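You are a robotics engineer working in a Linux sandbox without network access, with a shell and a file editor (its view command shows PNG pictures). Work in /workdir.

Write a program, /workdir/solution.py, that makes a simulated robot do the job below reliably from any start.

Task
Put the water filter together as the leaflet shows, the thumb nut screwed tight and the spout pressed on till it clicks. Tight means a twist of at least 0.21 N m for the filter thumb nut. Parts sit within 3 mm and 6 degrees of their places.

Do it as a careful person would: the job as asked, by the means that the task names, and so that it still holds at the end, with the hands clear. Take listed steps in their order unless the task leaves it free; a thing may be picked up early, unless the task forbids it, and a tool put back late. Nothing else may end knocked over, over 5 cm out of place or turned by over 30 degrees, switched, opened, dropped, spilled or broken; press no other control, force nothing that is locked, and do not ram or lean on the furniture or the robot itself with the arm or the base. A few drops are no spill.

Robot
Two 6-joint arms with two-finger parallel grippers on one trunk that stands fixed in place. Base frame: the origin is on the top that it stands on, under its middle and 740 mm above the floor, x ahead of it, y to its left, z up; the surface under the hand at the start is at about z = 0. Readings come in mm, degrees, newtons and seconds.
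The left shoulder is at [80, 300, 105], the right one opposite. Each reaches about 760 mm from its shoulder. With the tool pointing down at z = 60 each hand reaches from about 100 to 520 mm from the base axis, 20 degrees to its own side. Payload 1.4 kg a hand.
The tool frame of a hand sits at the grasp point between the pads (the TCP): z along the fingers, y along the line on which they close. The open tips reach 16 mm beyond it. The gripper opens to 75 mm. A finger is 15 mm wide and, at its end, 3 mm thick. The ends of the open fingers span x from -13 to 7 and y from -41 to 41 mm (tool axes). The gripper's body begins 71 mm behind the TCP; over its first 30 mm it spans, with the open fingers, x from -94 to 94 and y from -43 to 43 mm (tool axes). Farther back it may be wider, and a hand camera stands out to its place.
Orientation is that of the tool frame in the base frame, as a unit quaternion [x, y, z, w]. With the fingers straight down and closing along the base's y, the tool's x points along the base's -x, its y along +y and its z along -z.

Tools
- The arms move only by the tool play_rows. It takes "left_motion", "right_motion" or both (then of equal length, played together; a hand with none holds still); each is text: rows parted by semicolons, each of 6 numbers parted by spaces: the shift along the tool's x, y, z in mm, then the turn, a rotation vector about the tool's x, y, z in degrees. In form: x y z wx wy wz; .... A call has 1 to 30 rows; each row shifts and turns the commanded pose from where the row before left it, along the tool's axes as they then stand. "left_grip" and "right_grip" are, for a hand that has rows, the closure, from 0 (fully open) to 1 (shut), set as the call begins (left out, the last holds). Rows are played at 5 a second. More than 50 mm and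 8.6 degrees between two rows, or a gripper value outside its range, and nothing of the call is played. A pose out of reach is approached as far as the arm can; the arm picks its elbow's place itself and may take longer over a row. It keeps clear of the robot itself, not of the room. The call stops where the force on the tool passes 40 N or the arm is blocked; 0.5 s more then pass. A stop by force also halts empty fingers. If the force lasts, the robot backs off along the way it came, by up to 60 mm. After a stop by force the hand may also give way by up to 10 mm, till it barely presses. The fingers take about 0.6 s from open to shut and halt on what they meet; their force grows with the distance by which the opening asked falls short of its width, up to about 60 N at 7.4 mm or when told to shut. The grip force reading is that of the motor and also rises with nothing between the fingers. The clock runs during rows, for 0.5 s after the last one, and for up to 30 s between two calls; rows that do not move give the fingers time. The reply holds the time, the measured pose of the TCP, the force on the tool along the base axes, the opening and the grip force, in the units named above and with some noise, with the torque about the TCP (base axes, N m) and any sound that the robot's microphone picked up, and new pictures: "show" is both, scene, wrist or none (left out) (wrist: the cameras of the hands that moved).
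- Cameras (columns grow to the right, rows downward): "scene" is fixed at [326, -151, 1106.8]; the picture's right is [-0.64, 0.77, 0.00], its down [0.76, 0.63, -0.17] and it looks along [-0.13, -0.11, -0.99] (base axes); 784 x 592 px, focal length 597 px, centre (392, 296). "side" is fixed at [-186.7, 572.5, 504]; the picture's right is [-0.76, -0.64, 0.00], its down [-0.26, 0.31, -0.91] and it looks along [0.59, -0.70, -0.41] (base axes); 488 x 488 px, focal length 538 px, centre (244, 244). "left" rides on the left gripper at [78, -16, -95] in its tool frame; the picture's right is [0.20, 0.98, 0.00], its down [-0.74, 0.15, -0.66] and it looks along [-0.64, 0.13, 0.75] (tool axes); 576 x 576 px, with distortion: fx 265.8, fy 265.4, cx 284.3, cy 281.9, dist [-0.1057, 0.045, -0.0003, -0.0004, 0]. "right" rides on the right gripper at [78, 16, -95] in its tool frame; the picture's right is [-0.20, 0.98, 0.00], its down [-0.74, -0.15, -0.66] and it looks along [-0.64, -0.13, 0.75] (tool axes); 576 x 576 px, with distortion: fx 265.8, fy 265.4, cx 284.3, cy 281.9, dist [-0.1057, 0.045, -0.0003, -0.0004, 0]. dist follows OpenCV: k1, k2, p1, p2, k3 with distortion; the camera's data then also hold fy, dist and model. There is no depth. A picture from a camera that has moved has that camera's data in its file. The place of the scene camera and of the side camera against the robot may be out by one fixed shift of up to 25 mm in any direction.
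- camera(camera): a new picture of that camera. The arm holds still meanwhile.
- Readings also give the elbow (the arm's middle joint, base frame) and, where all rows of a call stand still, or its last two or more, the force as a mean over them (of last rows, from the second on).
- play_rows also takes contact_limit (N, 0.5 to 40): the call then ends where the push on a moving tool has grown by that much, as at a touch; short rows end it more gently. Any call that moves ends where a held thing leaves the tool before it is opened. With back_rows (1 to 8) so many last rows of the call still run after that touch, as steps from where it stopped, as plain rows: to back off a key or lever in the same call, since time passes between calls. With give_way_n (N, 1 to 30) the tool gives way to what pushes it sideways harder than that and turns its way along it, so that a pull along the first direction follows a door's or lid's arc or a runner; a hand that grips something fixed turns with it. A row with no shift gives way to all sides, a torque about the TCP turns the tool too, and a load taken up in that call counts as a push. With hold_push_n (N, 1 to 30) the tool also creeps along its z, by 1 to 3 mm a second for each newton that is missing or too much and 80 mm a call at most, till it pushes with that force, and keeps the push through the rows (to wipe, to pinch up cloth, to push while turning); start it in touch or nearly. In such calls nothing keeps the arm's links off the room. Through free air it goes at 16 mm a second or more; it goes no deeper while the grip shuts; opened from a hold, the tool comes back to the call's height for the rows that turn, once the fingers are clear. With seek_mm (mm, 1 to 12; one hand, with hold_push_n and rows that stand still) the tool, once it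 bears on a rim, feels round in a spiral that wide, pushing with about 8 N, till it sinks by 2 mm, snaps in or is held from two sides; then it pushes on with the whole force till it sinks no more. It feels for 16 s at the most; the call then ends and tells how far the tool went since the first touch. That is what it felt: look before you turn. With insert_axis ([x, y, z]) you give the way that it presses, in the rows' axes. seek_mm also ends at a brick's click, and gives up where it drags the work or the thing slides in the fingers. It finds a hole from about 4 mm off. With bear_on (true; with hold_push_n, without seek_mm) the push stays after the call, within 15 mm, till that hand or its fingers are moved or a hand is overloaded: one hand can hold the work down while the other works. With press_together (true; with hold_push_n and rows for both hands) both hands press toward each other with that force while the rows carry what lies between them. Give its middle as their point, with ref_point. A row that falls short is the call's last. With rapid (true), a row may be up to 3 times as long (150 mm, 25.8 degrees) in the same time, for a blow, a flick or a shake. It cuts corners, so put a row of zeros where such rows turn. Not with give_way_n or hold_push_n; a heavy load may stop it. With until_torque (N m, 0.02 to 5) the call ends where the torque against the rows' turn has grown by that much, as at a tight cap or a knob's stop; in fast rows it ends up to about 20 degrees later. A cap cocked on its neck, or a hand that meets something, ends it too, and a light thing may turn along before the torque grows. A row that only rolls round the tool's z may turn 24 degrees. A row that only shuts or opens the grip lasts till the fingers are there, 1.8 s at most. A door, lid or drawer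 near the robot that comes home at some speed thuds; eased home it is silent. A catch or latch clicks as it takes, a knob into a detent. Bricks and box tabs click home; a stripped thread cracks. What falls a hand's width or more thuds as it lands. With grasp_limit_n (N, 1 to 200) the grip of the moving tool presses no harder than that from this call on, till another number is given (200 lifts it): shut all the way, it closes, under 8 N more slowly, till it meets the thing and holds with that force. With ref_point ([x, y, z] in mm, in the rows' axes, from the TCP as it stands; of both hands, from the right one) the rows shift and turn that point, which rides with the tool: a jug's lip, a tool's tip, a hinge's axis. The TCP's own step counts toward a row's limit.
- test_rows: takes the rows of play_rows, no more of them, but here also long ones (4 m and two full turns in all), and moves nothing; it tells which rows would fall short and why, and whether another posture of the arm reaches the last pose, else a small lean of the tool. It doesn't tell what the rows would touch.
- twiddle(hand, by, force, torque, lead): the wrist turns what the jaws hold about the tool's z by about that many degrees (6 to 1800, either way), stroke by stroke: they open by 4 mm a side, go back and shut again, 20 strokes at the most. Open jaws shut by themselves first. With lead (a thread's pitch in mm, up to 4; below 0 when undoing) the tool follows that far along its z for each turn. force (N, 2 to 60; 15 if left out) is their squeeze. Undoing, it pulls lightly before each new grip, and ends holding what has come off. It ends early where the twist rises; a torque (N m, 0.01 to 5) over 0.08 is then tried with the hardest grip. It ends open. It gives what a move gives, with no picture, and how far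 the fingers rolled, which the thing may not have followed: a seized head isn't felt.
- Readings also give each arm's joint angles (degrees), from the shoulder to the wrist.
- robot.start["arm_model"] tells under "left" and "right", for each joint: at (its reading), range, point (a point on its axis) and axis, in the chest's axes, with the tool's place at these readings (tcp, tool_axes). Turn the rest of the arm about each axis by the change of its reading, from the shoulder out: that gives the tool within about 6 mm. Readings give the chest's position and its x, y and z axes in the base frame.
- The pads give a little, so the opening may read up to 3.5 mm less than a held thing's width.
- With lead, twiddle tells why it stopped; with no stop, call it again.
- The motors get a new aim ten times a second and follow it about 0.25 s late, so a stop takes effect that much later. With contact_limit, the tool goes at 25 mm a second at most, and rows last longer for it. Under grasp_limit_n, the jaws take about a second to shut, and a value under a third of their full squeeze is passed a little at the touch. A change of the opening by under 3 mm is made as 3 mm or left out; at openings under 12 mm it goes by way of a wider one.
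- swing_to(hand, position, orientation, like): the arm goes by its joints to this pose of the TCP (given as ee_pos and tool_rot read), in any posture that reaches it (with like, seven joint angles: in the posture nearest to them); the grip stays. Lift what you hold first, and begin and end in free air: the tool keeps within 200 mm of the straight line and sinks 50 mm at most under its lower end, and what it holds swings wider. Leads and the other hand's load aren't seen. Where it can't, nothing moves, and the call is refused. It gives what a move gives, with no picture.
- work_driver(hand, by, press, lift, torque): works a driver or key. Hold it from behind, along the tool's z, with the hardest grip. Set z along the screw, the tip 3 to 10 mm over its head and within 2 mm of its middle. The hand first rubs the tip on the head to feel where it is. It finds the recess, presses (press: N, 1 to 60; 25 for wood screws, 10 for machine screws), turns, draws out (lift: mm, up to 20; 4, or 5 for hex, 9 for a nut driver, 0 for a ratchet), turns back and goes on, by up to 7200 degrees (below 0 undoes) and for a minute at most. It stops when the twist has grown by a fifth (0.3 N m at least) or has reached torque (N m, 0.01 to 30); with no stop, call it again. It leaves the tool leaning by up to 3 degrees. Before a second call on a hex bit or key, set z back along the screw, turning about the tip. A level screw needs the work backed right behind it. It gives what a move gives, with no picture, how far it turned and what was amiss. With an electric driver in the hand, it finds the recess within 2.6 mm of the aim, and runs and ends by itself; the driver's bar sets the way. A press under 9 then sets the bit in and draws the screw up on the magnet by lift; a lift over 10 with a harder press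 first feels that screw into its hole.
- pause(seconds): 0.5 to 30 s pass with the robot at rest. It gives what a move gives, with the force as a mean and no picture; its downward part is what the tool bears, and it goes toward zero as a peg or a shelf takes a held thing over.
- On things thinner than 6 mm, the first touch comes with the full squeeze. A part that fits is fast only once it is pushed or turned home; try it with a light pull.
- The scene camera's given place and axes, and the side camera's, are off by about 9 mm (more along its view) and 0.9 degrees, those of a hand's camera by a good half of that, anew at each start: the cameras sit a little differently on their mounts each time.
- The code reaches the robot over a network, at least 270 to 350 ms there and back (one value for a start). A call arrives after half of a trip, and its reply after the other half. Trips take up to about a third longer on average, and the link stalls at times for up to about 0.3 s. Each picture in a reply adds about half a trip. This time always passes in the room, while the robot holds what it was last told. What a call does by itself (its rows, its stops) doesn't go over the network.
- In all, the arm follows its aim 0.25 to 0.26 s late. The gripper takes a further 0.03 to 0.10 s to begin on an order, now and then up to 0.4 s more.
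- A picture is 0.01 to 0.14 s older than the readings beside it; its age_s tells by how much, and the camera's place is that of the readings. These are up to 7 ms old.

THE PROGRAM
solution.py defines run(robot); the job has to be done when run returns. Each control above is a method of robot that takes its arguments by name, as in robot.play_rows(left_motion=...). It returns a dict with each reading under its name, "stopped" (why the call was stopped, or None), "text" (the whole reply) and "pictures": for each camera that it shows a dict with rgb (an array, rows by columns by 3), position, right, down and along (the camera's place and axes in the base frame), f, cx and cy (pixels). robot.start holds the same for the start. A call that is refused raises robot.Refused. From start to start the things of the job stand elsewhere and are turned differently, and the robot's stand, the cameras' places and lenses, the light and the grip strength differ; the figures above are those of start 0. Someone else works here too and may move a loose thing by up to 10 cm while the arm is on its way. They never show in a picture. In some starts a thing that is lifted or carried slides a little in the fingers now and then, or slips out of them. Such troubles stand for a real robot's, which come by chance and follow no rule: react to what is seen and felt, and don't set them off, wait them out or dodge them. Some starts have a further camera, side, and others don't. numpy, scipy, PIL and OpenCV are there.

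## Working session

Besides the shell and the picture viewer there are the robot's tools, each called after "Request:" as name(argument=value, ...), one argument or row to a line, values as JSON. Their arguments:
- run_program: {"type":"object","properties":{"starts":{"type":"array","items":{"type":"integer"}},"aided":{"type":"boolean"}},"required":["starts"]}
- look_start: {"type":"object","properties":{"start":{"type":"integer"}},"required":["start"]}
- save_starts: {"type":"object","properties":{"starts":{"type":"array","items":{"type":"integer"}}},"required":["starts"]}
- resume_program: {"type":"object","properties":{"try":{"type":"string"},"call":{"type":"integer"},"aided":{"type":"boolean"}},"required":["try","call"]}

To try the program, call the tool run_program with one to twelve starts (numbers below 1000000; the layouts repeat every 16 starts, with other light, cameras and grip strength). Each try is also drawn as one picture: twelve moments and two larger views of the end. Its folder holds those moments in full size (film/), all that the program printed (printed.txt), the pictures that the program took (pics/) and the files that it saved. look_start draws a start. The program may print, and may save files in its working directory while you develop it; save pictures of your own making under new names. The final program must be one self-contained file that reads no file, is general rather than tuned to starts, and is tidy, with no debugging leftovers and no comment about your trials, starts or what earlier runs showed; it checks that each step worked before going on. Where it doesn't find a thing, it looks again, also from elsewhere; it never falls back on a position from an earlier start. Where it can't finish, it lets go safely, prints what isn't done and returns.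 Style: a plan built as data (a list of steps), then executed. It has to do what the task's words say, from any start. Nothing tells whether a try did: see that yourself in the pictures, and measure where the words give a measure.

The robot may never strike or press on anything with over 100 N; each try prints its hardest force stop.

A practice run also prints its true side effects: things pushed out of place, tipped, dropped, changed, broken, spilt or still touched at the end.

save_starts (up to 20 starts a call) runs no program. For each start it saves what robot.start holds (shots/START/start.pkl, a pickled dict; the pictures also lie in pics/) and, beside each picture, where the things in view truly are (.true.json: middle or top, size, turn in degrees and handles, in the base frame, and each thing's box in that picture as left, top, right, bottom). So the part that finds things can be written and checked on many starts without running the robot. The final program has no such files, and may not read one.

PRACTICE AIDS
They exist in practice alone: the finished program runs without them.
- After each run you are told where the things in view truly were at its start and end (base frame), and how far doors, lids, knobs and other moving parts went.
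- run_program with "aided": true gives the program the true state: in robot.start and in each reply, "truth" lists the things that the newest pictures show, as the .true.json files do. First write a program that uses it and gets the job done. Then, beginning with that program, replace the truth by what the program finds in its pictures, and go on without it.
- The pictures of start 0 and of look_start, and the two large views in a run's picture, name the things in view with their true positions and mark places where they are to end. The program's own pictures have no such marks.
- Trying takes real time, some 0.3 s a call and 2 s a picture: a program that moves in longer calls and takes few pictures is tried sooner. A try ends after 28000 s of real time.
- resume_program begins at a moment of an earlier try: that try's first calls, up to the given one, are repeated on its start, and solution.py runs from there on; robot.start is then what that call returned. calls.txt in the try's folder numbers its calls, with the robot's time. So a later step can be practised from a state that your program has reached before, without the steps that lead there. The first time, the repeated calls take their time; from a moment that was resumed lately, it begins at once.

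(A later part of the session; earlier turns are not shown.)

```bash
cd /workdir && wc -l src/*.py && cat src/g_cell.py
```

```text
  151 src/a_geom.py
   63 src/b_belief.py
  111 src/c_view.py
  198 src/d_shapes.py
  227 src/e_sight.py
  224 src/f_arm.py
  288 src/g_cell.py
  607 src/h_job.py
   48 src/i_plan.py
 1917 total
# ---------------------------------------------------------------- the work place

TABLE = np.array([[80.0, -800.0], [540.0, 750.0]])
ON_RIBS = ("ring", "disc")
ON_TABLE = ("tray", "base")
PARKING = {"left": 26.0, "right": -70.0}


def thing_balls(thing):
    """A held thing as small balls along its edges, in its holder's axes."""
    middles = thing.shape.pieces[::3, :3]
    return np.c_[thing.local(middles), np.abs(thing.shape.pieces[::3, 6])]


def room_to(thing, points):
    """How far each point is from a thing."""
    local = thing.pose.inverse()(points)
    if thing.kind == "tray":
        out = np.max(np.abs(local[:, :2]) - [111.0, 131.0], 1)
        rim = np.hypot(np.maximum(np.abs(out) - 4.0, 0.0), np.maximum(local[:, 2] - 19.0, 0.0))
        return np.where(out < 0.0, np.minimum(rim, local[:, 2] - TRAY_FLOOR), rim)
    if thing.kind == "ribs":
        return np.linalg.norm(np.maximum(np.abs(np.abs(local) - [9.0, 0.0, 0.0]) - [1.5, 28.0, RIBS], 0.0), axis=1)
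    x, inner, outer, low, high = np.array(thing.shape.tubes + thing.shape.hull).T[:, :, None]
    out, up = np.hypot(local[:, 0] - x, local[:, 1]) - outer, np.maximum(local[:, 2] - high, low - local[:, 2])
    return np.min(np.hypot(np.maximum(out, 0.0), np.maximum(up, 0.0)) + np.minimum(np.maximum(out, up), 0.0), 0)


def self_room(q, balls):
    """How far the hand's balls are from the arm's own foot and upper arm."""
    elbow, _, tool = Kinematics.chain(q)
    points, room = tool(balls[:, :3]), np.inf
    for start, end, radius in ((-105.0 * EZ, np.zeros(3), 58.0), (20.0 * heading(q[0]), elbow, 50.0)):
        share = np.clip((points - start) @ (end - start) / np.sum((end - start) ** 2), 0.0, 1.0)
        room = min(room, np.min(np.linalg.norm(points - start - np.outer(share, end - start), axis=1) - balls[:, 3]) - radius)
    return room


class Cell:
    """The robot and the things around it: looking, and getting about without touching."""

    WANTED = (("tray", "tray", "base"),
              ("ring", "disc", "disc", "disc", "carbon cartridge", "resin cartridge", "mineral cartridge", "lid", "nut"),
              ("sleeve",), ("spout",))

    def __init__(self, robot):
        self.robot, self.belief = robot, Belief()
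        self.arms = [Arm(robot, self.belief, name) for name in ("left", "right")]
        self.arms[0].other, self.arms[1].other = self.arms[::-1]
        self.scene = Frame(self.belief, told_pose(robot.start["pictures"]["scene"]), [18.0, 18.0, 20.0, 0.8, 0.8, 0.8])
        self.resting = {arm.name: arm.balls(self.roost(arm, PARKING[arm.name])) for arm in self.arms}
        self.things = []
        self.unseen = [Thing(self.belief, kind, Pose(), np.zeros(6)) for kind in sum(self.WANTED, ())]

    def all(self, kind):
        return [thing for thing in self.things if thing.kind == kind]

    # -- looking

    def picture(self, arm):
        """A new view from a hand's camera, with the hand itself left out."""
        arm.send([arm.command], show="wrist")
        view = View(arm.reply["pictures"].pop(arm.name), arm.camera)
        if arm.gap > OPEN - 1.0 and arm.finger_looks < 4:
            absorb(self.belief, view, [arm.fingers], [])
            arm.finger_looks += arm.fingers.found
        for block in hand_blocks(arm.gap):
            view.block(arm.camera.local.inverse()(block))
        view.in_front = arm.held if arm.gap > 28.0 else None
        return view

    def look(self, arm):
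        """Bring all that a hand's camera shows up to date."""
        view = self.picture(arm)
        self.belief.loosen(arm.slots[:6], np.full(6, 0.02))
        loose = [thing for thing in self.things if not thing.parent]
        for thing in loose:
            thing.loosen(lying(0.15, 0.05 * thing.shape.turned, 0.6 if thing.kind == "spout" else 0.03))
        absorb(self.belief, view, [thing for thing in self.things if thing.kind != "ribs"], self.things)
        for thing in loose:
            riders = [other for other in self.things if other.parent is thing and other.shown > 0.25]
            thing.found |= 2 * sum(other.found for other in riders) > len(riders)
            if thing.found:
                self.confirm(thing)
            elif thing.shown > 0.6 or sum(other.shown for other in riders) > 1.2:
                thing.doubt()
        self.gather(view)
        return view

    def overview(self):
        """Search the scene camera's picture, with the arms left out."""
        view = View(self.robot.camera(camera="scene")["pictures"]["scene"], self.scene)
        cube = np.mgrid[-1:2:2, -1:2:2, -1:2:2].reshape(3, -1).T
        for arm in self.arms:
            joints = arm.foot.pose(arm.linkage()[0][[0, 2, 3]])
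            for a, b in zip(joints, [*joints[1:], arm.pose.origin]):
                view.block(self.scene.pose.inverse()(np.vstack([a + 35.0 * cube, b + 35.0 * cube])))
        self.gather(view)
        return view

    def confirm(self, thing):
        """Note that a close look has shown a thing; a ring or disc is first seen on its two ribs."""
        if thing.kind in ON_RIBS and not thing.confirmed and thing.pose.origin[2] > RIBS - 2.0:
            tray = min(self.all("tray"), key=lambda tray: np.linalg.norm(tray.pose.origin - thing.pose.origin))
            place = Pose(None, at_height(tray.pose.inverse()(thing.pose.origin), 0.0))
            self.things.append(Thing(self.belief, "ribs", place, np.zeros(6), tray))
        thing.confirmed, thing.doubted = True, False

    # -- searching

    def on_tray(self, points, margin=0.0):
        return np.any([np.all(np.abs(tray.pose.inverse()(points)[..., :2]) < np.array([108.0, 128.0]) - margin, -1)
                       for tray in self.all("tray")] or [np.zeros(points.shape[:-1], bool)], 0)

    def places(self, thing, points):
        """The places over these points of the table at which a thing could stand."""
        laid_out = not thing.confirmed and thing.kind not in ON_TABLE
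        free = self.on_tray(points, 8.0) if laid_out else np.ones(len(points), bool)
        z = np.where(self.on_tray(points) & (thing.kind not in ON_TABLE), RIBS if laid_out and thing.kind in ON_RIBS else TRAY_FLOOR, 0.0)
        for other in self.things:
            apart = np.linalg.norm((points - other.pose.origin)[:, :2], axis=1)
            if other.kind == "ribs" and thing.kind not in ON_TABLE:
                z[apart < 12.0] = RIBS
            elif other is not thing and not other.parent and not other.doubted and (other.kind == "tray") == (thing.kind == "tray"):
                free &= apart > 0.85 * (other.shape.radius + thing.shape.radius)
        return (points * [1.0, 1.0, 0.0] + np.outer(z, EZ))[free]

    def traces(self, thing, view):
        """Good sightings of a thing; the clear sleeve and the shiny spout take several close views."""
        views, least = [view], 0.36 if thing.kind == "tray" else 0.42
        if thing.kind in FAINT:
            if view.camera is self.scene:
                return []
            views = thing.clues = (thing.clues + [view])[-3:]
            least = {"sleeve": (0.52, 0.42, 0.4), "spout": (1.0, 0.48, 0.44)}[thing.kind][len(views) - 1]
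        known = [other for other in self.things if other.standing() and not other.doubted and thing.kind not in ON_TABLE]
        low, high = thing.pose.origin + np.array([[-thing.stray], [thing.stray]]) if thing.confirmed else TABLE
        shape = SHAPES["plate"] if thing.kind == "base" and any(other.parent is thing for other in self.things) else thing.shape
        views, rest = [unexplained(each, known) for each in views], partial(self.places, thing)
        found = [(score, pose) for score, pose in sightings(views, shape, UPRIGHT, low, high, rest) if score > least]
        if thing.confirmed and view.camera is not self.scene and len(thing.clues) != 1:
            found += [(score - 0.08, pose) for posture in shape.postures
                      for score, pose in sightings(views[-1:], shape, posture, low, high, rest) if score > 0.44]
        return found

    def gather(self, view):
        """Search a view for what has not been seen yet or is no longer where it was; the clearest first."""
        for kinds in self.WANTED:
            sought = [thing for thing in self.unseen + [thing for thing in self.things if thing.doubted] if thing.kind in kinds]
            offers = [(score, thing, pose) for thing in sought for score, pose in self.traces(thing, view)]
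            for score, thing, pose in sorted(offers, key=lambda offer: -offer[0]):
                if thing in sought and len(self.places(thing, pose.origin[None])):
                    sought.remove(thing)
                    self.adopt(view, thing, pose)
                    note("spotted", thing.kind, "%.2f" % score, thing.pose.origin, "%.0f" % bearing(thing.pose.axes[:, 0]))

    def adopt(self, view, thing, pose):
        """Take a thing to be where a search of this view has shown it."""
        thing.fallen = pose.toppled() or thing.fallen and thing.kind in ON_RIBS
        thing.put(pose, lying(60.0, 20.0 * thing.shape.turned))
        if thing.fallen:
            thing.loosen([0.0, 0.0, 3.0, 5.0, 5.0, 5.0], thing.middle())
        if thing in self.unseen:
            self.unseen.remove(thing)
            self.things.append(thing)
        self.belief.cover, _ = refine(self.belief, view, [thing], self.things, self.belief.cover,
                                      np.zeros(len(self.belief.cover)), (1.3, 1.0, 0.8))
        pixel = np.linalg.norm(view.eye.origin - pose.origin) / view.focal[0]
        thing.loosen(pixel * (lying(3.5, 0.8) if thing.kind == "tray" else lying(0.4, 0.3 * thing.shape.turned)))
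        thing.doubted, thing.clues = False, []

    def lookouts(self, thing):
        """Take one view after another in which a thing may show: near its last place, then all round."""
        centres = [tray.pose.origin for tray in self.all("tray")]
        if thing.confirmed:
            last = at_height(thing.pose.origin, 20.0)
            centres = [last] + [last + 0.8 * thing.stray * heading(a) for a in range(0, 360, 60)]
        holder = next((arm for arm in self.arms if arm.held), None)
        for k, centre in enumerate(centres):
            for swing in (0.0, 60.0, -60.0) if k == 0 or not thing.confirmed else (0.0,):
                yield self.inspect(centre, swing, holder)
            yield self.overview()
        for arm in [holder] if holder else self.arms:
            for out in (-40.0, -10.0, 20.0):
                self.perch(arm, out * arm.side)
                yield self.overview()
                yield self.look(arm)

    def hunt(self, thing):
        """Look from here and there till a thing is found."""
        views = self.lookouts(thing)
        while thing in self.unseen or thing.doubted:
            if next(views, "none left") == "none left":
                raise Trouble("the %s is nowhere to be seen" % thing.kind)

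    # -- getting about

    def clearance(self, arm, pose, gap=None, skip=()):
        """The least distance of the hand, and of what it holds, from the table, the things and the other arm."""
        balls = hand_balls(arm.gap if gap is None else gap, arm.side)
        if arm.held and arm.held not in skip:
            balls = np.vstack([balls, thing_balls(arm.held)])
        points = pose(balls[:, :3])
        room = np.minimum(points[:, 2], np.linalg.norm(points[:, :2], axis=1) - 55.0)
        for thing in self.things:
            if thing.standing() and thing not in skip:
                room = np.minimum(room, room_to(thing, points))
        others = self.resting[arm.other.name]
        room = np.minimum(room, np.min(np.linalg.norm(points[:, None] - others[:, :3], axis=2) - others[:, 3], 1) - 45.0)
        return np.min(room - balls[:, 3])

    def ease(self, arm, pose):
        """Degrees to the nearest joint stop at a pose, or less where the hand nears its own arm."""
        q = arm.aim(pose)
        return min(Kinematics.margin(q), self_room(q, hand_balls(OPEN, arm.side)[::2]) / 2.0)

    def raised(self, arm, pose, z):
        """The pose lifted to a height, leaning outward as far as the wrist needs there."""
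        across = heading(bearing(pose.origin - arm.stand) - 90.0)
        poses = [Pose(turn(across, lean) @ pose.axes, at_height(pose.origin, max(z, pose.origin[2]))) for lean in range(0, 60, 2)]
        return max(poses, key=lambda each: min(Kinematics.margin(arm.aim(each)), 3.5))

    def route(self, arm, goal):
        """Joint angles that take the hand to a pose, no higher over the things than is needed."""
        start, routes, balls = arm.pose, [], hand_balls(OPEN, arm.side)[::2]
        enough = min(22.0, self.clearance(arm, start) - 1.5, self.clearance(arm, goal) - 1.5)
        for z in [0.0] + list(np.arange(max(min(start.origin[2], goal.origin[2]), 60.0) + 20.0, 330.0, 25.0)):
            first, last = (self.raised(arm, pose, z) if z > pose.origin[2] else pose for pose in (start, goal))
            a, b = arm.aim(first), arm.aim(last)
            if z > 0.0 and min(Kinematics.margin(a), Kinematics.margin(b)) < -3.0:
                continue
            count = int(max(np.abs(b - a).max() / 5.5, np.linalg.norm(last.origin - first.origin) / 32.0)) + 2
            middle = [a + (b - a) * share for share in np.sin(np.linspace(0, np.pi / 2, count + 3)[1:]) ** 2]
            path = ((arm.line(start, first, 25.0)[:-2] if first is not start else []) + middle
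                    + (arm.line(last, goal, 25.0) if last is not goal else []))
            room = min(min(self.clearance(arm, arm.reached(q)), self_room(q, balls) + 15.0) for q in path)
            routes.append((room, path))
            if room > enough:
                break
        return max(routes, key=lambda route: route[0])[1]

    def travel(self, arm, goal, **options):
        """Take the hand to a pose in free air, with the other arm out of the way."""
        if self.ease(arm, goal) < -3.0:
            raise Mishap("the %s arm does not reach far enough" % arm.name)
        self.park(arm.other)
        arm.follow(self.route(arm, goal), **options)

    def rise(self, arm, z=225.0):
        """Straight up out of whatever stands around the hand."""
        start = arm.pose
        if start.origin[2] < z - 5.0:
            count = int((z - start.origin[2]) / 16.0) + 2
            arm.follow([arm.aim(self.raised(arm, start, each)) for each in np.linspace(start.origin[2], z, count)[1:]])

    def roost(self, arm, out):
        return Pose(attitude(out, 28.0), at_height(arm.stand + 200.0 * heading(out), 250.0))

    def perch(self, arm, out):
        self.travel(arm, self.roost(arm, out))

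    def park(self, arm):
        if not arm.parked:
            arm.follow(self.route(arm, self.roost(arm, PARKING[arm.name])))
            arm.parked = True

    def vantage(self, arm, point, swing):
        """A pose from which the hand's camera looks down at a point, about `swing` off the way out from its arm."""
        choices, outward = [], bearing(point - arm.stand)
        for lean, roll, aside in product(np.arange(6.0, 52.0, 8.0), np.arange(-110.0, 111.0, 20.0), np.arange(-80.0, 81.0, 20.0)):
            axes = attitude(outward + aside, lean) @ turn(EZ, roll)
            eye = Pose(axes) * arm.camera.local
            for tilt, height in product((28.0, 18.0), (230.0, 185.0)):
                ray = eye.axes @ turn(EX, tilt) @ EZ
                pose = Pose(axes, point - eye.origin - ray * (point[2] - height - eye.origin[2]) / ray[2])
                twisted = abs(wrap(bearing(pose.origin - arm.stand) - outward - aside))
                choices.append((6.0 * ray[2] - tilt / 15.0 - height / 60.0 + abs(wrap(bearing(ray) - outward - swing)) / 20.0 + twisted / 40.0, pose))
        return next((pose for _, pose in sorted(choices, key=lambda choice: choice[0])
                     if self.ease(arm, pose) > 4.0 and self.clearance(arm, pose) > 20.0), None)

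    def inspect(self, point, swing=0.0, arm=None):
        """Look down at a point, with a hand that is busy or else with the one that suits best."""
        for arm in [arm] if arm else sorted(self.arms, key=lambda arm: abs(np.linalg.norm(point - arm.stand) - 400.0)):
            pose = self.vantage(arm, point, swing)
            if pose:
                self.travel(arm, pose)
                return self.look(arm)
        return None
```

```bash
cd /workdir && cat src/h_job.py
```

```text
# ---------------------------------------------------------------- holds

class Grip:
    """How a kind of part is held: `holds` are poses of the tool in the part's axes, best first."""

    def __init__(self, width, spare, force, holds):
        self.width, self.open, self.force, self.holds = width, min(width + spare, OPEN), force, holds


def pinch(axes, point, depth=11.0):
    """The tool's pose with a point between the pads, `depth` beyond the TCP."""
    return Pose(axes, np.asarray(point, float) - axes @ [(depth - 15.0) / 2.0, 0.0, depth])


def round_grip(width, force, z, leans, depth=11.0):
    return Grip(width, 16.0, force, [pinch(attitude(0.0, lean), [0.0, 0.0, z], depth) for lean in leans])


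def ring_holds(leans, depth=13.0):
    return [pinch(turn(EY, -lean) @ attitude(yaw, 0.0), [-26.0, 0.0, 2.0], depth) for lean in leans for yaw in (90.0, -90.0)]


def spout_holds(leans, yaws=(0.0, 180.0), z=94.0):
    return [pinch(attitude(yaw, lean), [0.0, 0.0, z]) for lean in leans for yaw in yaws]


def grip_for(thing):
    return (FALLEN_GRIPS if thing.fallen else GRIPS)[thing.kind]


GRIPS = {
    "ring": Grip(4.0, 9.0, 15.0, ring_holds((25.0, 33.0, 42.0))),
    "disc": round_grip(44.0, 36.0, 4.2, (16.0, 24.0, 32.0, 40.0), 13.5),
    "sleeve": round_grip(55.5, 15.0, 85.0, (26.0, 34.0, 42.0, 50.0)),
    "lid": round_grip(59.0, 40.0, 11.0, (14.0, 22.0, 30.0, 38.0)),
    "nut": round_grip(31.0, 40.0, 12.0, (12.0, 20.0, 28.0, 36.0)),
    "spout": Grip(7.4, 20.0, 45.0, spout_holds((18.0, 26.0, 34.0, 42.0))),
    **{name + " cartridge": round_grip(44.0, 30.0, 20.0, (16.0, 24.0, 32.0, 40.0)) for name in ("carbon", "resin", "mineral")},
}
SIDE_LEANS = (56.0, -48.0, 68.0, -62.0, 85.0, -80.0, 105.0, -105.0)
FALLEN_GRIPS = {
    **{kind: round_grip(grip.width, grip.force, 0.6 * SHAPES[kind].height, SIDE_LEANS) if SHAPES[kind].postures else grip
       for kind, grip in GRIPS.items()},
    "ring": Grip(4.0, 9.0, 15.0, ring_holds((25.0, 33.0)) + ring_holds((18.0, 6.0), 14.5)),
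    "spout": Grip(7.4, 16.0, 45.0, spout_holds(SIDE_LEANS, (90.0, -90.0), 54.0)),
}
WIDE = ("ring", "sleeve")
ROD_TOP, ROD_SHOULDER = 164.0, 134.0
NIPPLE_TOP, SPOUT_SEAT = 39.0, 26.0
NUT_START, NUT_SEAT = 159.3, 152.0
TWIST = 0.31
PROBES = ((0.0, 0.0), (0.0, 0.0), (1.6, 0.0), (1.6, 180.0), (1.6, 90.0), (1.6, -90.0), (3.2, 0.0), (3.2, 180.0))


# ---------------------------------------------------------------- the job

class Job:
    """The steps of the work. Each checks its result and raises Trouble where that is wanting."""

    def __init__(self, cell):
        self.cell = cell
        self.base = next(thing for thing in cell.unseen + cell.things if thing.kind == "base")
        self.arm, self.source, self.taken = cell.arms[0], None, None
        self.fitted, self.idle_twists = [], []

    def part(self, kind):
        """The next part of a kind, searched for if need be."""
        loose = [thing for thing in self.cell.all(kind) if thing not in self.fitted]
        loose.sort(key=lambda thing: thing.standing() * (1e4 * (thing.parent is None) + 1e4 * thing.doubted
                                                         + np.linalg.norm(thing.pose.origin - self.base.pose.origin)))
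        thing = (loose + [thing for thing in self.cell.unseen if thing.kind == kind])[0]
        self.cell.hunt(thing)
        self.cell.hunt(self.base)
        return thing

    # -- choosing

    def spins(self, arm, hold, poses):
        """(cost, poses) for a round part turned about its axis; first the hand leans away from its arm, or comes from above."""
        toward = poses[0].axes[:, 2] if poses[0].toppled() else poses[0].origin - arm.stand
        yaw = bearing(toward) - bearing(hold.axes[:, 2])
        return [(abs(aside) / 30.0, [pose * Pose(righted(pose.axes).T @ turn(EZ, yaw + aside)) for pose in poses])
                for aside in sorted(np.arange(-120.0, 121.0, 10.0), key=abs)]

    def sources(self, thing, pose, arm, hold):
        return [(0.0, [pose])] if thing.shape.turned else self.spins(arm, hold, [pose])

    def targets(self, thing, arm, hold):
        if thing.kind == "spout":
            return [(abs(off) / 60.0, [self.base.pose * Pose(turn(EZ, off), [NIPPLE, 0.0, z]) for z in (NIPPLE_TOP + 20.0, SPOUT_SEAT)])
                    for off in sorted(np.arange(-170.0, 181.0, 10.0), key=abs)]
        return self.spins(arm, hold, [self.base.pose * Pose(None, z * EZ) for z in (ROD_TOP + 20.0, ROD_TOP - 8.0)])

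    def stance(self, thing, arm, hold, options):
        """The merit of the best of some (cost, poses of a part) for a hold, and its first pose."""
        cell, grip, best = self.cell, grip_for(thing), (-np.inf, None)
        for cost, poses in options:
            if best[0] > 8.0 - cost:
                break
            merit = min(8.0, *(cell.ease(arm, pose * hold) for pose in poses))
            if merit > -3.0:
                merit = min(merit, 4.0 + 8.0 * min(cell.clearance(arm, pose * hold, gap, [thing])
                                                   for pose in poses for gap in (grip.open, grip.width)))
            best = max(best, (merit - cost * (merit > 0.0) * min(merit, 8.0) / 8.0, poses[0]), key=lambda pair: pair[0])
        return best

    def choose(self, thing, start, end=None):
        """The best (merit, arm, tool's pose in the part's axes) to take a part from a pose to another, or to its pin."""
        choices = []
        for arm, (rank, hold) in product(self.cell.arms, enumerate(grip_for(thing).holds)):
            merit, pose = self.stance(thing, arm, hold, self.sources(thing, start, arm, hold))
            if merit > -3.0:
                options = self.sources(thing, end, arm, hold) if end else self.targets(thing, arm, hold)
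                merit = min(merit, self.stance(thing, arm, hold, options)[0])
            choices.append((merit * (1.0 - (merit > 0.0) * min(rank, 8) / 16.0), arm, start.inverse() * pose * hold))
        note("choose", thing.kind, np.array([c[0] for c in choices]))
        return max(choices, key=lambda choice: choice[0])

    def spots(self, thing):
        """Free poses on and between the trays in which a part could be set down as it lies, nearest first."""
        cell, middle = self.cell, thing.middle()
        sides = sorted(tray.pose.origin[1] for tray in cell.all("tray"))
        places = cell.places(thing, np.mgrid[220.0:341.0:40.0, sides[0]:sides[1] + 1.0:40.0, :1.0].reshape(3, -1).T)
        balls = thing_balls(thing)
        foot = Pose(None, at_height(middle, np.min(balls[:, 2] - balls[:, 3]) - 1.0))
        for place, yaw in product(sorted(places, key=lambda place: np.linalg.norm(place - middle)),
                                  (0.0, 60.0, -60.0, 120.0, -120.0, 180.0) if thing.pose.toppled() else (0.0,)):
            move = Pose(turn(EZ, yaw), place) * foot.inverse()
            if all(np.min(room_to(other, move(balls[:, :3])) - balls[:, 3]) > (0.0 if other.kind in ("tray", "ribs") else 25.0)
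                   for other in cell.things if other is not thing):
                yield move * thing.pose

    # -- picking

    def approach(self, thing, arm, grasp):
        """Bring the open fingers round a part by sight."""
        cell, self.arm = self.cell, arm
        top = np.max(thing.pose(thing.shape.pieces[:, :3])[:, 2])
        clear = top - (thing.pose * grasp)([0.0, 0.0, 16.0])[2]
        for lift, move in ((clear + 45.0, cell.travel), (clear + 8.0, Arm.glide)):
            goal = thing.pose * grasp
            move(arm, cell.raised(arm, goal, goal.origin[2] + lift), grip=grip_for(thing).open)
            cell.look(arm)
            if not thing.found and not thing.parent and not thing.doubted:
                cell.look(arm)
            moved = (thing.pose * grasp).minus(goal)
            if thing.doubted or self.base.doubted and thing.parent or np.linalg.norm(moved[:3]) > 12.0 or np.linalg.norm(moved[3:]) > 15.0:
                raise Mishap("the %s is not where it was" % thing.kind)
        arm.settle(thing.pose * grasp, TIPS, 1.7)
        note("at", arm.pose.minus(thing.pose * grasp))

    def seize(self, thing, grasp):
        """Shut the fingers; they centre the part and square it up between them."""
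        arm, grip = self.arm, grip_for(thing)
        arm.grip(0.0, rows=8, grasp_limit_n=grip.force)
        note("gap", arm.gap)
        if not max(grip.width - 5.0, 0.8) < arm.gap < grip.width + 3.5:
            if not thing.parent:
                self.lose(thing)
            raise Mishap("the fingers did not get the %s" % thing.kind)
        self.source, self.taken = thing.pose, arm.pose
        pinched = thing.pose(grasp(TIPS))
        centred = pinched - arm.pose.inverse()(pinched)[1] * arm.pose.axes[:, 1]
        yaw = arm.pose.minus(thing.pose * grasp)[5] * (thing.shape.turned or thing.pose.toppled())
        thing.put(Pose(turn(EZ, yaw), centred) * Pose(None, -pinched) * thing.pose, np.zeros(6), arm)
        thing.loosen([0.7, 0.4, 0.6, 1.0, 1.0, 1.0] if thing.kind in FAINT else [1.0, 0.6, 0.8, 2.0, 3.0, 2.0], TIPS)
        arm.held = thing

    def take(self, thing, arm, grasp):
        self.approach(thing, arm, grasp)
        self.seize(thing, grasp)
        arm.heard = arm.other.heard = ""
        if not self.threaded(thing):
            self.cell.rise(arm, arm.pose.origin[2] + 45.0)
        self.watch()
        note("in hand", thing.local.minus(grasp.inverse()), np.degrees(thing.pose.axes[:2, 2]))

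    def pick(self, thing):
        """Take a part so that it can be fitted; where no hand can do that, first lay it elsewhere."""
        for last in (False, False, True):
            if (thing.kind == "spout" or thing.fallen) and not thing.parent:
                for swing in (55.0, -55.0):
                    self.cell.inspect(thing.middle(), swing)
                self.cell.hunt(thing)
            merit, arm, grasp = self.choose(thing, thing.pose)
            if last or merit > (0.0 if thing.fallen else -3.0) or thing.parent or not self.relay(thing):
                break
            self.cell.hunt(thing)
        if merit < -3.0:
            raise Trouble("no hand can get at the %s" % thing.kind)
        self.take(thing, arm, grasp)

    def relay(self, thing):
        """Move a part to where a hand can take it to its pin; tell whether there was such a place."""
        for spot in self.spots(thing):
            merit, arm, grasp = self.choose(thing, thing.pose, spot)
            if merit > 0.0 and self.choose(thing, spot)[0] > 2.5:
                self.take(thing, arm, grasp)
                hold = thing.local.inverse()
                self.set_down(self.stance(thing, arm, hold, self.sources(thing, spot, arm, hold))[1] * hold)
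                return True
        return False

    def holding(self):
        return self.arm.held and self.arm.gap > max(grip_for(self.arm.held).width - 9.0, 0.8)

    def askew(self):
        """Whether the held part has swung far round between the pads."""
        thing = self.arm.held
        return (self.source.inverse() * self.taken * thing.local).axes[2, 2] < np.cos(np.radians(45.0 if thing.kind == "spout" else 15.0))

    def watch(self):
        """Look, allowing for the held part to have moved in the fingers; tell whether it shows."""
        arm, thing = self.arm, self.arm.held
        thing.loosen(np.array([0.5, 0.2, 0.5, 0.4, 1.5, 0.4]) * (0.4 if thing.kind in FAINT else 1.0), TIPS)
        view = self.cell.look(arm)
        if not self.holding():
            raise Mishap("the %s has slipped out" % thing.kind)
        if not thing.found or thing.match < 0.7:
            self.seek_in_hand(view)
        if self.askew():
            raise Mishap("the %s has turned in the fingers" % thing.kind)
        return thing.found

    def seek_in_hand(self, view):
        """Search for the held part where it may have slid or swung to between the pads."""
        arm, thing, belief = self.arm, self.arm.held, self.cell.belief
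        slides = np.mgrid[-12:13:1.5, :1, -12:13:1.5].reshape(3, -1).T
        offers = []
        for angle in np.arange(-15.0, 16.0, 5.0) if thing.found else np.arange(-75.0, 76.0, 5.0):
            swung = Pose(turn(EY, angle), TIPS) * Pose(None, -TIPS) * thing.local
            axes, origins = arm.pose.axes @ swung.axes, arm.pose(swung.origin + slides)
            scores = likeness([view], thing.shape, axes, origins, 0.4, 72) - 0.004 * np.linalg.norm(slides, axis=1) - 0.001 * abs(angle)
            offers.append((scores.max(), Pose(axes, origins[np.argmax(scores)])))
        before, cover, found, match = thing.local, belief.cover.copy(), thing.found, thing.match
        thing.put(max(offers, key=lambda offer: offer[0])[1], [1.5, 0.6, 1.5, 1.2, 3.0, 1.2], arm)
        absorb(belief, view, [thing], self.cell.things)
        note("slid?", thing.found, "%.2f -> %.2f" % (match, thing.match), thing.local.minus(before))
        needed = max(0.72, match + 0.25) if thing.kind in FAINT else max(0.62, match + 0.1)
        if thing.match < needed + 0.002 * np.linalg.norm(thing.local.minus(before)[3:]):
            thing.local, belief.cover, thing.found = before, cover, found

    # -- placing

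    def axis(self, thing):
        """Where on the base a part goes, and the height of the pin that it goes onto."""
        return (NIPPLE, NIPPLE_TOP) if thing.kind == "spout" else (0.0, ROD_TOP)

    def offset(self, thing):
        """A part's place, measured from the foot of its pin in the base's axes."""
        return self.base.pose.inverse()(thing.pose.origin) - self.axis(thing)[0] * EX

    def astride(self, thing):
        return np.linalg.norm(self.offset(thing)[:2])

    def threaded(self, thing):
        return (self.offset(thing)[2] < self.axis(thing)[1] - 2.0 and thing.pose.axes[2, 2] > np.cos(np.radians(14.0))
                and self.astride(thing) < (20.0 if thing.kind in WIDE else 6.0))

    def over(self, z, aside=0.0, axes=None):
        """The tool's pose with the held part upright on its pin's axis, its foot at a height."""
        thing = self.arm.held
        place = self.base.pose([self.axis(thing)[0], 0.0, z]) + aside
        return Pose(righted(thing.pose.axes) if axes is None else axes, place) * thing.local.inverse()

    def lower(self, z, aside=0.0, **options):
        """Take the held part along its pin's axis; tell how far above that height it has stayed."""
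        arm = self.arm
        arm.glide(arm.trimmed(self.over(z, aside), arm.held.local.origin), 8.0, **options)
        note_offset(self, arm, z)
        return self.offset(arm.held)[2] - z

    def carry(self):
        """Bring the held part over its pin, following the base if that has been moved."""
        cell, arm, thing = self.cell, self.arm, self.arm.held
        for _ in range(4):
            cell.hunt(self.base)
            hold = thing.local.inverse()
            merit, pose = self.stance(thing, arm, hold, self.targets(thing, arm, hold))
            if merit < -3.0:
                self.put_back()
                raise Mishap("the %s cannot be fitted as it is held" % thing.kind)
< truncated lines 283-314 >
...               self.watch()
            if z > self.offset(thing)[2] or self.lower(z, far * heading(sight + way), free=slack + 1.0) < slack:
                return True
        return False

    def lowest(self, seat):
        """The least height to which the hand can take the held part without meeting anything."""
        thing = self.arm.held
        return next((z for z in np.arange(seat, ROD_TOP - 9.0, 1.5)
                     if self.cell.ease(self.arm, self.over(z)) > 1.0
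                     and self.cell.clearance(self.arm, self.over(z), grip_for(thing).open, [thing]) > 2.0), max(seat, ROD_TOP - 9.0))

    def let_go(self):
        arm, thing = self.arm, self.arm.held
        arm.grip(grip_for(thing).open)
        arm.held = None
        return thing

    def expect(self, thing, z):
        """Take a part that has been let go to rest on its pin at a height; draw the fingers out from under a spout's arch."""
        play = 1.5 if thing.kind in WIDE else 0.5
        pose = Pose(righted(thing.pose.axes), self.base.pose([self.axis(thing)[0], 0.0, z]))
        tilt = 2.0 if thing.kind == "spout" else 0.7
        thing.put(pose, [play, play, 1.0, tilt, tilt, 2.0 * thing.shape.turned], self.base)
        hooked, thing.fallen = thing.fallen and thing.kind == "spout", False
        if hooked:
            self.arm.glide(self.arm.pose * Pose(None, -22.0 * EZ), 8.0)

    def lose(self, thing):
        """Take a part to have fallen somewhere near."""
        thing.put(Pose(righted(thing.pose.axes), at_height(thing.middle(), 0.0)), lying(15.0))
        thing.fallen = True
        thing.doubt(250.0)
        self.fitted = [other for other in self.fitted if other is not thing]

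    def put_back(self):
        """Set the held part down where it was taken from."""
        cell, arm, thing = self.cell, self.arm, self.arm.held
        self.lift_off()
        goal, middle = self.source * thing.local.inverse(), thing.shape.height / 2.0 * EZ
        if cell.ease(arm, goal) < 0.0 or self.askew() and thing.shape.height < 50.0:
            goal = Pose(self.taken.axes, self.source(middle) - self.taken.axes @ thing.local(middle))
        self.set_down(goal)

    def set_down(self, goal):
        cell, arm = self.cell, self.arm
        cell.travel(arm, cell.raised(arm, goal, goal.origin[2] + 45.0))
        arm.glide(goal, 8.0, free=0.0)
        self.lose(self.let_go())
        cell.rise(arm)

    def lift_off(self):
        """Raise the held part clear of its pin, if it is near that."""
        thing = self.arm.held
        if self.astride(thing) < 40.0:
            bottom = thing.pose(thing.shape.pieces[:, :3])[:, 2].min()
            self.cell.rise(self.arm, self.arm.pose.origin[2] + self.axis(thing)[1] + 20.0 - bottom)

    def seated(self, thing, seat):
        """Look whether a part lies at its height on its pin, and not caught above it."""
        cell, arm, (x, top) = self.cell, self.arm, self.axis(thing)
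        self.expect(thing, seat)
        cell.rise(arm, 210.0)
        views = [cell.look(arm)]
        for swing in (50.0, -50.0):
            if not thing.found:
                cell.hunt(self.base)
                views += filter(None, [cell.inspect(thing.middle(), swing, arm)])
        note("seat", thing.found, "%.2f" % thing.match, self.offset(thing))
        if not thing.found:
            play = 3.0 if thing.kind in WIDE else 0.7
            places = self.base.pose(np.mgrid[-2:3, -2:3, seat:top + 2.0].reshape(3, -1).T * [play, play, 1.0] + x * EX)
            scores = likeness(views, thing.shape, thing.pose.axes, places, 0.0, 90)
            note("scan", scores.max(), self.base.pose.inverse()(places[np.argmax(scores)]))
            if scores.max() < 0.3:
                self.lose(thing)
                raise Mishap("the %s is not on its pin" % thing.kind)
            thing.put(Pose(thing.pose.axes, places[np.argmax(scores)]), [1.0, 1.0, 1.0, 2.0, 2.0, 2.0 * thing.shape.turned], self.base)
        return abs(self.offset(thing)[2] - seat) < 3.0 and self.astride(thing) < 3.5

    # -- the steps

    def survey(self):
        cell = self.cell
        for arm in cell.arms:
            cell.rise(arm)
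            cell.park(arm)
        cell.overview()
        for thing in [thing for thing in cell.unseen if thing.kind in ON_TABLE]:
            cell.hunt(thing)
        for tray in cell.all("tray"):
            for swing in (0.0, 60.0, -60.0):
                cell.inspect(tray.pose.origin, swing)
        for thing in list(cell.unseen):
            cell.hunt(thing)
        cell.inspect(self.base.pose([20.0, 0.0, 40.0]))

    def thread(self, kind, seat):
        """Put a part onto its pin and see it down to its seat."""
        thing = self.arm.held or self.part(kind)
        if thing.parent is not self.base or not self.seated(thing, seat):
            if not self.arm.held:
                self.pick(thing)
            slack = 4.0 if kind in ("sleeve", "lid", "nut", "spout") else 6.0
            if not self.threaded(thing):
                self.carry()
                self.enter(max(self.axis(thing)[1] - 9.0, seat - 2.0), slack)
            end = seat + 3.0 if kind in ("nut", "spout") else self.lowest(seat + 1.0)
            for z in (ROD_SHOULDER - 10.0, end) if end < ROD_SHOULDER - 14.0 else (end,):
                self.slide(z, slack)
            if not self.seated(self.let_go(), seat):
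                raise Mishap("the %s does not sit in its place" % kind)
        self.fitted.append(thing)

    def on_nut(self, arm, lean, angle):
        nut = self.cell.all("nut")[0]
        return pinch(attitude(bearing(self.base.pose.origin - arm.stand) + angle, lean), self.base.pose([0.0, 0.0, nut.local.origin[2] + 12.0]))

    def sweep(self):
        """The arm, its lean, and the angles between which it can turn the nut."""
        self.cell.hunt(self.base)
        choices = []
        for arm, lean in product(self.cell.arms, (12.0, 17.0, 23.0, 30.0, 38.0, 46.0)):
            ends = [next((a for a in sense * np.arange(0.0, 100.0, 4.0) if self.cell.ease(arm, self.on_nut(arm, lean, a + 4.0 * sense)) < 3.0),
                         sense * 100.0) for sense in (1.0, -1.0)]
            choices.append((ends[0] - ends[1] - 2.0 * lean, arm, lean, *ends))
        _, arm, lean, high, low = max(choices, key=lambda choice: choice[0])
        if high - low < 40.0:
            raise Trouble("no hand can turn the nut")
        return arm, lean, high, low

    def wind_back(self, arm, lean, angle):
        """Take the open fingers round the nut to an angle, and centre them on it by sight."""
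        nut, grip = self.cell.all("nut")[0], GRIPS["nut"]
        if arm is self.arm and np.linalg.norm(arm.pose(TIPS) - nut.pose([0.0, 0.0, 12.0])) < 9.0:
            now = wrap(bearing(-arm.pose.axes[:, 0]) - bearing(self.base.pose.origin - arm.stand))
            angles = np.r_[np.linspace(now, angle, int(abs(angle - now) / 17.0) + 2)[1:-1], angle - 5.0, angle - 1.5, angle]
            arm.follow([arm.aim(self.on_nut(arm, lean, a)) for a in angles], rapid=True, free=0.0)
        else:
            self.approach(nut, arm, nut.pose.inverse() * self.on_nut(arm, lean, angle))
        nut.loosen([0.1, 0.1, 0.5, 0.1, 0.1, 0.0])
        self.base.loosen(lying(0.8, 2.0))
        self.cell.look(arm)
        miss = np.linalg.norm(arm.pose(TIPS) - self.on_nut(arm, lean, angle)(TIPS))
        note("nut", nut.found, nut.local.origin, "miss %.1f" % miss, "base", self.base.pose.origin[:2], "%.1f" % bearing(self.base.pose.axes[:, 0]))
        if self.base.doubted or miss > (grip.open - grip.width) / 2.0:
            raise Mishap("the nut is not between the fingers")
        if miss > 1.2:
            arm.glide(arm.trimmed(self.on_nut(arm, lean, angle), TIPS))

    def wind(self, arm, lean, angles, push, **options):
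        """Turn the gripped nut through some angles, bearing down on it; gives the twist that is read."""
        whole = arm.follow([arm.bearing_down(arm.aim(self.on_nut(arm, lean, a)), push) for a in angles], rest=2, free=0.0, **options)
        note("wind", "%.0f" % angles[-1], "T %.2f" % arm.torque[2], "F", arm.force, "gap", arm.gap, "off", self.base.pose.inverse()(arm.pose(TIPS)))
        if arm.gap < GRIPS["nut"].width - 6.0:
            raise Mishap("the nut has left the fingers")
        return arm.torque[2] if whole else np.inf

    def idle(self):
        """The twist that is read while the nut runs free: the wrist's own friction."""
        return np.median(self.idle_twists or [0.1])

    def run_down(self):
        """Turn the nut with a light grip, stroke by stroke, till it is about to bear on the lid."""
        arm, lean, high, low = self.sweep()
        note("sweep", arm.name, lean, high, low)
        angles = np.linspace(high, low, int((high - low) / 15.0) + 2)[1:]
        for _ in range(int(4000.0 / (high - low))):
            self.wind_back(arm, lean, high)
            left = self.cell.all("nut")[0].local.origin[2] - NUT_SEAT
            if left < 1.2:
                return
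            twist = self.wind(arm, lean, angles, 1.5, wait=3, grip=0.0, grasp_limit_n=12.0, rapid=True, until_torque=0.25)
            arm.grip(GRIPS["nut"].open, rows=2)
            if left < 2.5 and twist > self.idle() + 0.1:
                return
            self.idle_twists.append(min(twist, 0.2))
        raise Trouble("the nut does not go down")

    def tighten(self):
        """Turn the nut on in small steps till the twist is well over what is asked; bearing down keeps the base still."""
        (arm, lean, high, low), push = self.sweep(), 12.0
        for _ in range(int(1000.0 / (high - low)) + 1):
            self.wind_back(arm, lean, high)
            arm.grip(0.0, grasp_limit_n=45.0)
            angle, twist, stiff = high, 0.0, 0.0
            while angle > low + 6.0 and twist < TWIST and stiff < 60.0:
                step = min(24.0 if twist < 0.15 and angle < high else 12.0, angle - low)
                angle -= step
                twist = self.wind(arm, lean, angle + step * np.array([0.6, 0.2, 0.0]), push) - self.idle()
                stiff = stiff + step if twist >= 0.15 else 0.0
            self.wind(arm, lean, [angle + 1.0], 0.0)
            arm.grip(GRIPS["nut"].open)
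            if twist >= TWIST or stiff >= 60.0 and twist >= TWIST - 0.04:
                self.cell.rise(arm)
                return
            push = min(push + 5.0 * (stiff >= 60.0), 22.0)
        raise Trouble("the nut does not get tight")

    def aim_spout(self):
        """Turn the spout on its nipple till a look shows it pointing about outward; end holding it there."""
        cell, spout = self.cell, self.cell.all("spout")[0]
        for _ in range(5):
            cell.hunt(self.base)
            yaw, choices = bearing(spout.local.axes[:, 0]), []
            for arm, (rank, hold), share in product(cell.arms, enumerate(spout_holds((12.0, 6.0, 18.0, 26.0))), (1.0, 0.6)):
                poses = [self.base.pose * Pose(turn(EZ, yaw * (1.0 - k)), spout.local.origin) for k in (0.0, share / 2.0, share)]
                merit = self.stance(spout, arm, hold, [(0.0, poses)])[0]
                choices.append((min(merit, 5.0) - 0.3 * rank * (merit > 0.0) - 4.0 * (share < 1.0), arm, hold, share))
            merit, arm, hold, share = max(choices, key=lambda choice: choice[0])
            note("spout yaw %.1f" % yaw, arm.name, share, merit, bearing(hold.axes[:, 2]), np.degrees(np.arccos(-hold.axes[2, 2])))
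            self.approach(spout, arm, hold)
            self.seize(spout, hold)
            self.watch()
            for _ in range(2):
                self.turn_spout(yaw * (1.0 - share))
            if share == 1.0 and abs(yaw) < 12.0:
                return
            if not self.seated(self.let_go(), SPOUT_SEAT + 1.0):
                raise Mishap("the spout has come off its nipple")
        raise Trouble("the spout cannot be turned outward")

    def turn_spout(self, yaw):
        arm, spout = self.arm, self.arm.held
        pose = self.base.pose.inverse() * spout.pose
        now = bearing(pose.axes[:, 0])
        if abs(now - yaw) > 1.2:
            yaws = np.r_[np.linspace(now, yaw, int(abs(now - yaw) / 5.0) + 2)[1:], yaw]
            arm.follow([arm.aim(self.over(pose.origin[2], axes=self.base.pose.axes @ turn(EZ, a))) for a in yaws], free=0.0)
            self.base.loosen(lying(0.5, 0.7))
            self.watch()
        note("turned", self.offset(spout), "%.1f" % bearing((self.base.pose.inverse() * spout.pose).axes[:, 0]), np.degrees(spout.pose.axes[:2, 2]), arm.force)

    def clicked(self):
        return any("snap" in arm.heard for arm in self.cell.arms)

    def press_spout(self):
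        """Press the spout down harder and harder till it clicks, and see that it points outward."""
        spout = self.cell.all("spout")[0]
        if self.arm.held:
            self.expect(self.let_go(), SPOUT_SEAT + 1.0)
        if spout.parent is not self.base:
            self.thread("spout", SPOUT_SEAT + 1.0)
        if not self.clicked():
            self.aim_spout()
            arm = self.arm
            rest = arm.q + arm.bias
            for force in np.arange(8.0, 45.0, 5.0):
                if not self.clicked() and arm.force[2] < 33.0:
                    arm.send(arm.spaced([arm.bearing_down(rest, force)]) + [arm.bearing_down(rest, force)] * 3)
                    note("press", force, arm.force, arm.torque, self.offset(spout), arm.heard)
            arm.send(arm.spaced([rest]) + [rest])
            self.let_go()
        if not self.seated(spout, SPOUT_SEAT) or not self.clicked():
            raise Mishap("the spout has not clicked home")
        note("spout", spout.found, self.offset(spout), bearing(spout.local.axes[:, 0]))
        if abs(bearing(spout.local.axes[:, 0])) > 6.0:
            raise Trouble("the spout does not point outward")

    def withdraw(self):
        for arm in self.cell.arms:
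            self.cell.park(arm)

    # -- when things go wrong

    def regroup(self):
        """Get the hand into free air after a mishap, with what it still holds properly."""
        arm, thing = self.arm, self.arm.held
        if thing and not self.holding():
            arm.held = None
            if self.astride(thing) < 20.0:
                self.expect(thing, self.offset(thing)[2])
            else:
                self.lose(thing)
        if not arm.held:
            arm.grip(min(arm.gap + 16.0, OPEN))
            self.cell.rise(arm)
            arm.grip(OPEN, rows=2)
        elif self.askew():
            self.put_back()
        elif not self.threaded(thing):
            self.lift_off()
            self.cell.rise(arm)

    def leave_off(self):
        """Let go safely and take the hands out of the way."""
        if self.holding() and not self.threaded(self.arm.held):
            self.put_back()
        self.arm.grip(min(self.arm.gap + 16.0, OPEN))
        self.arm.held = None
        self.cell.rise(self.arm)
        self.withdraw()
```

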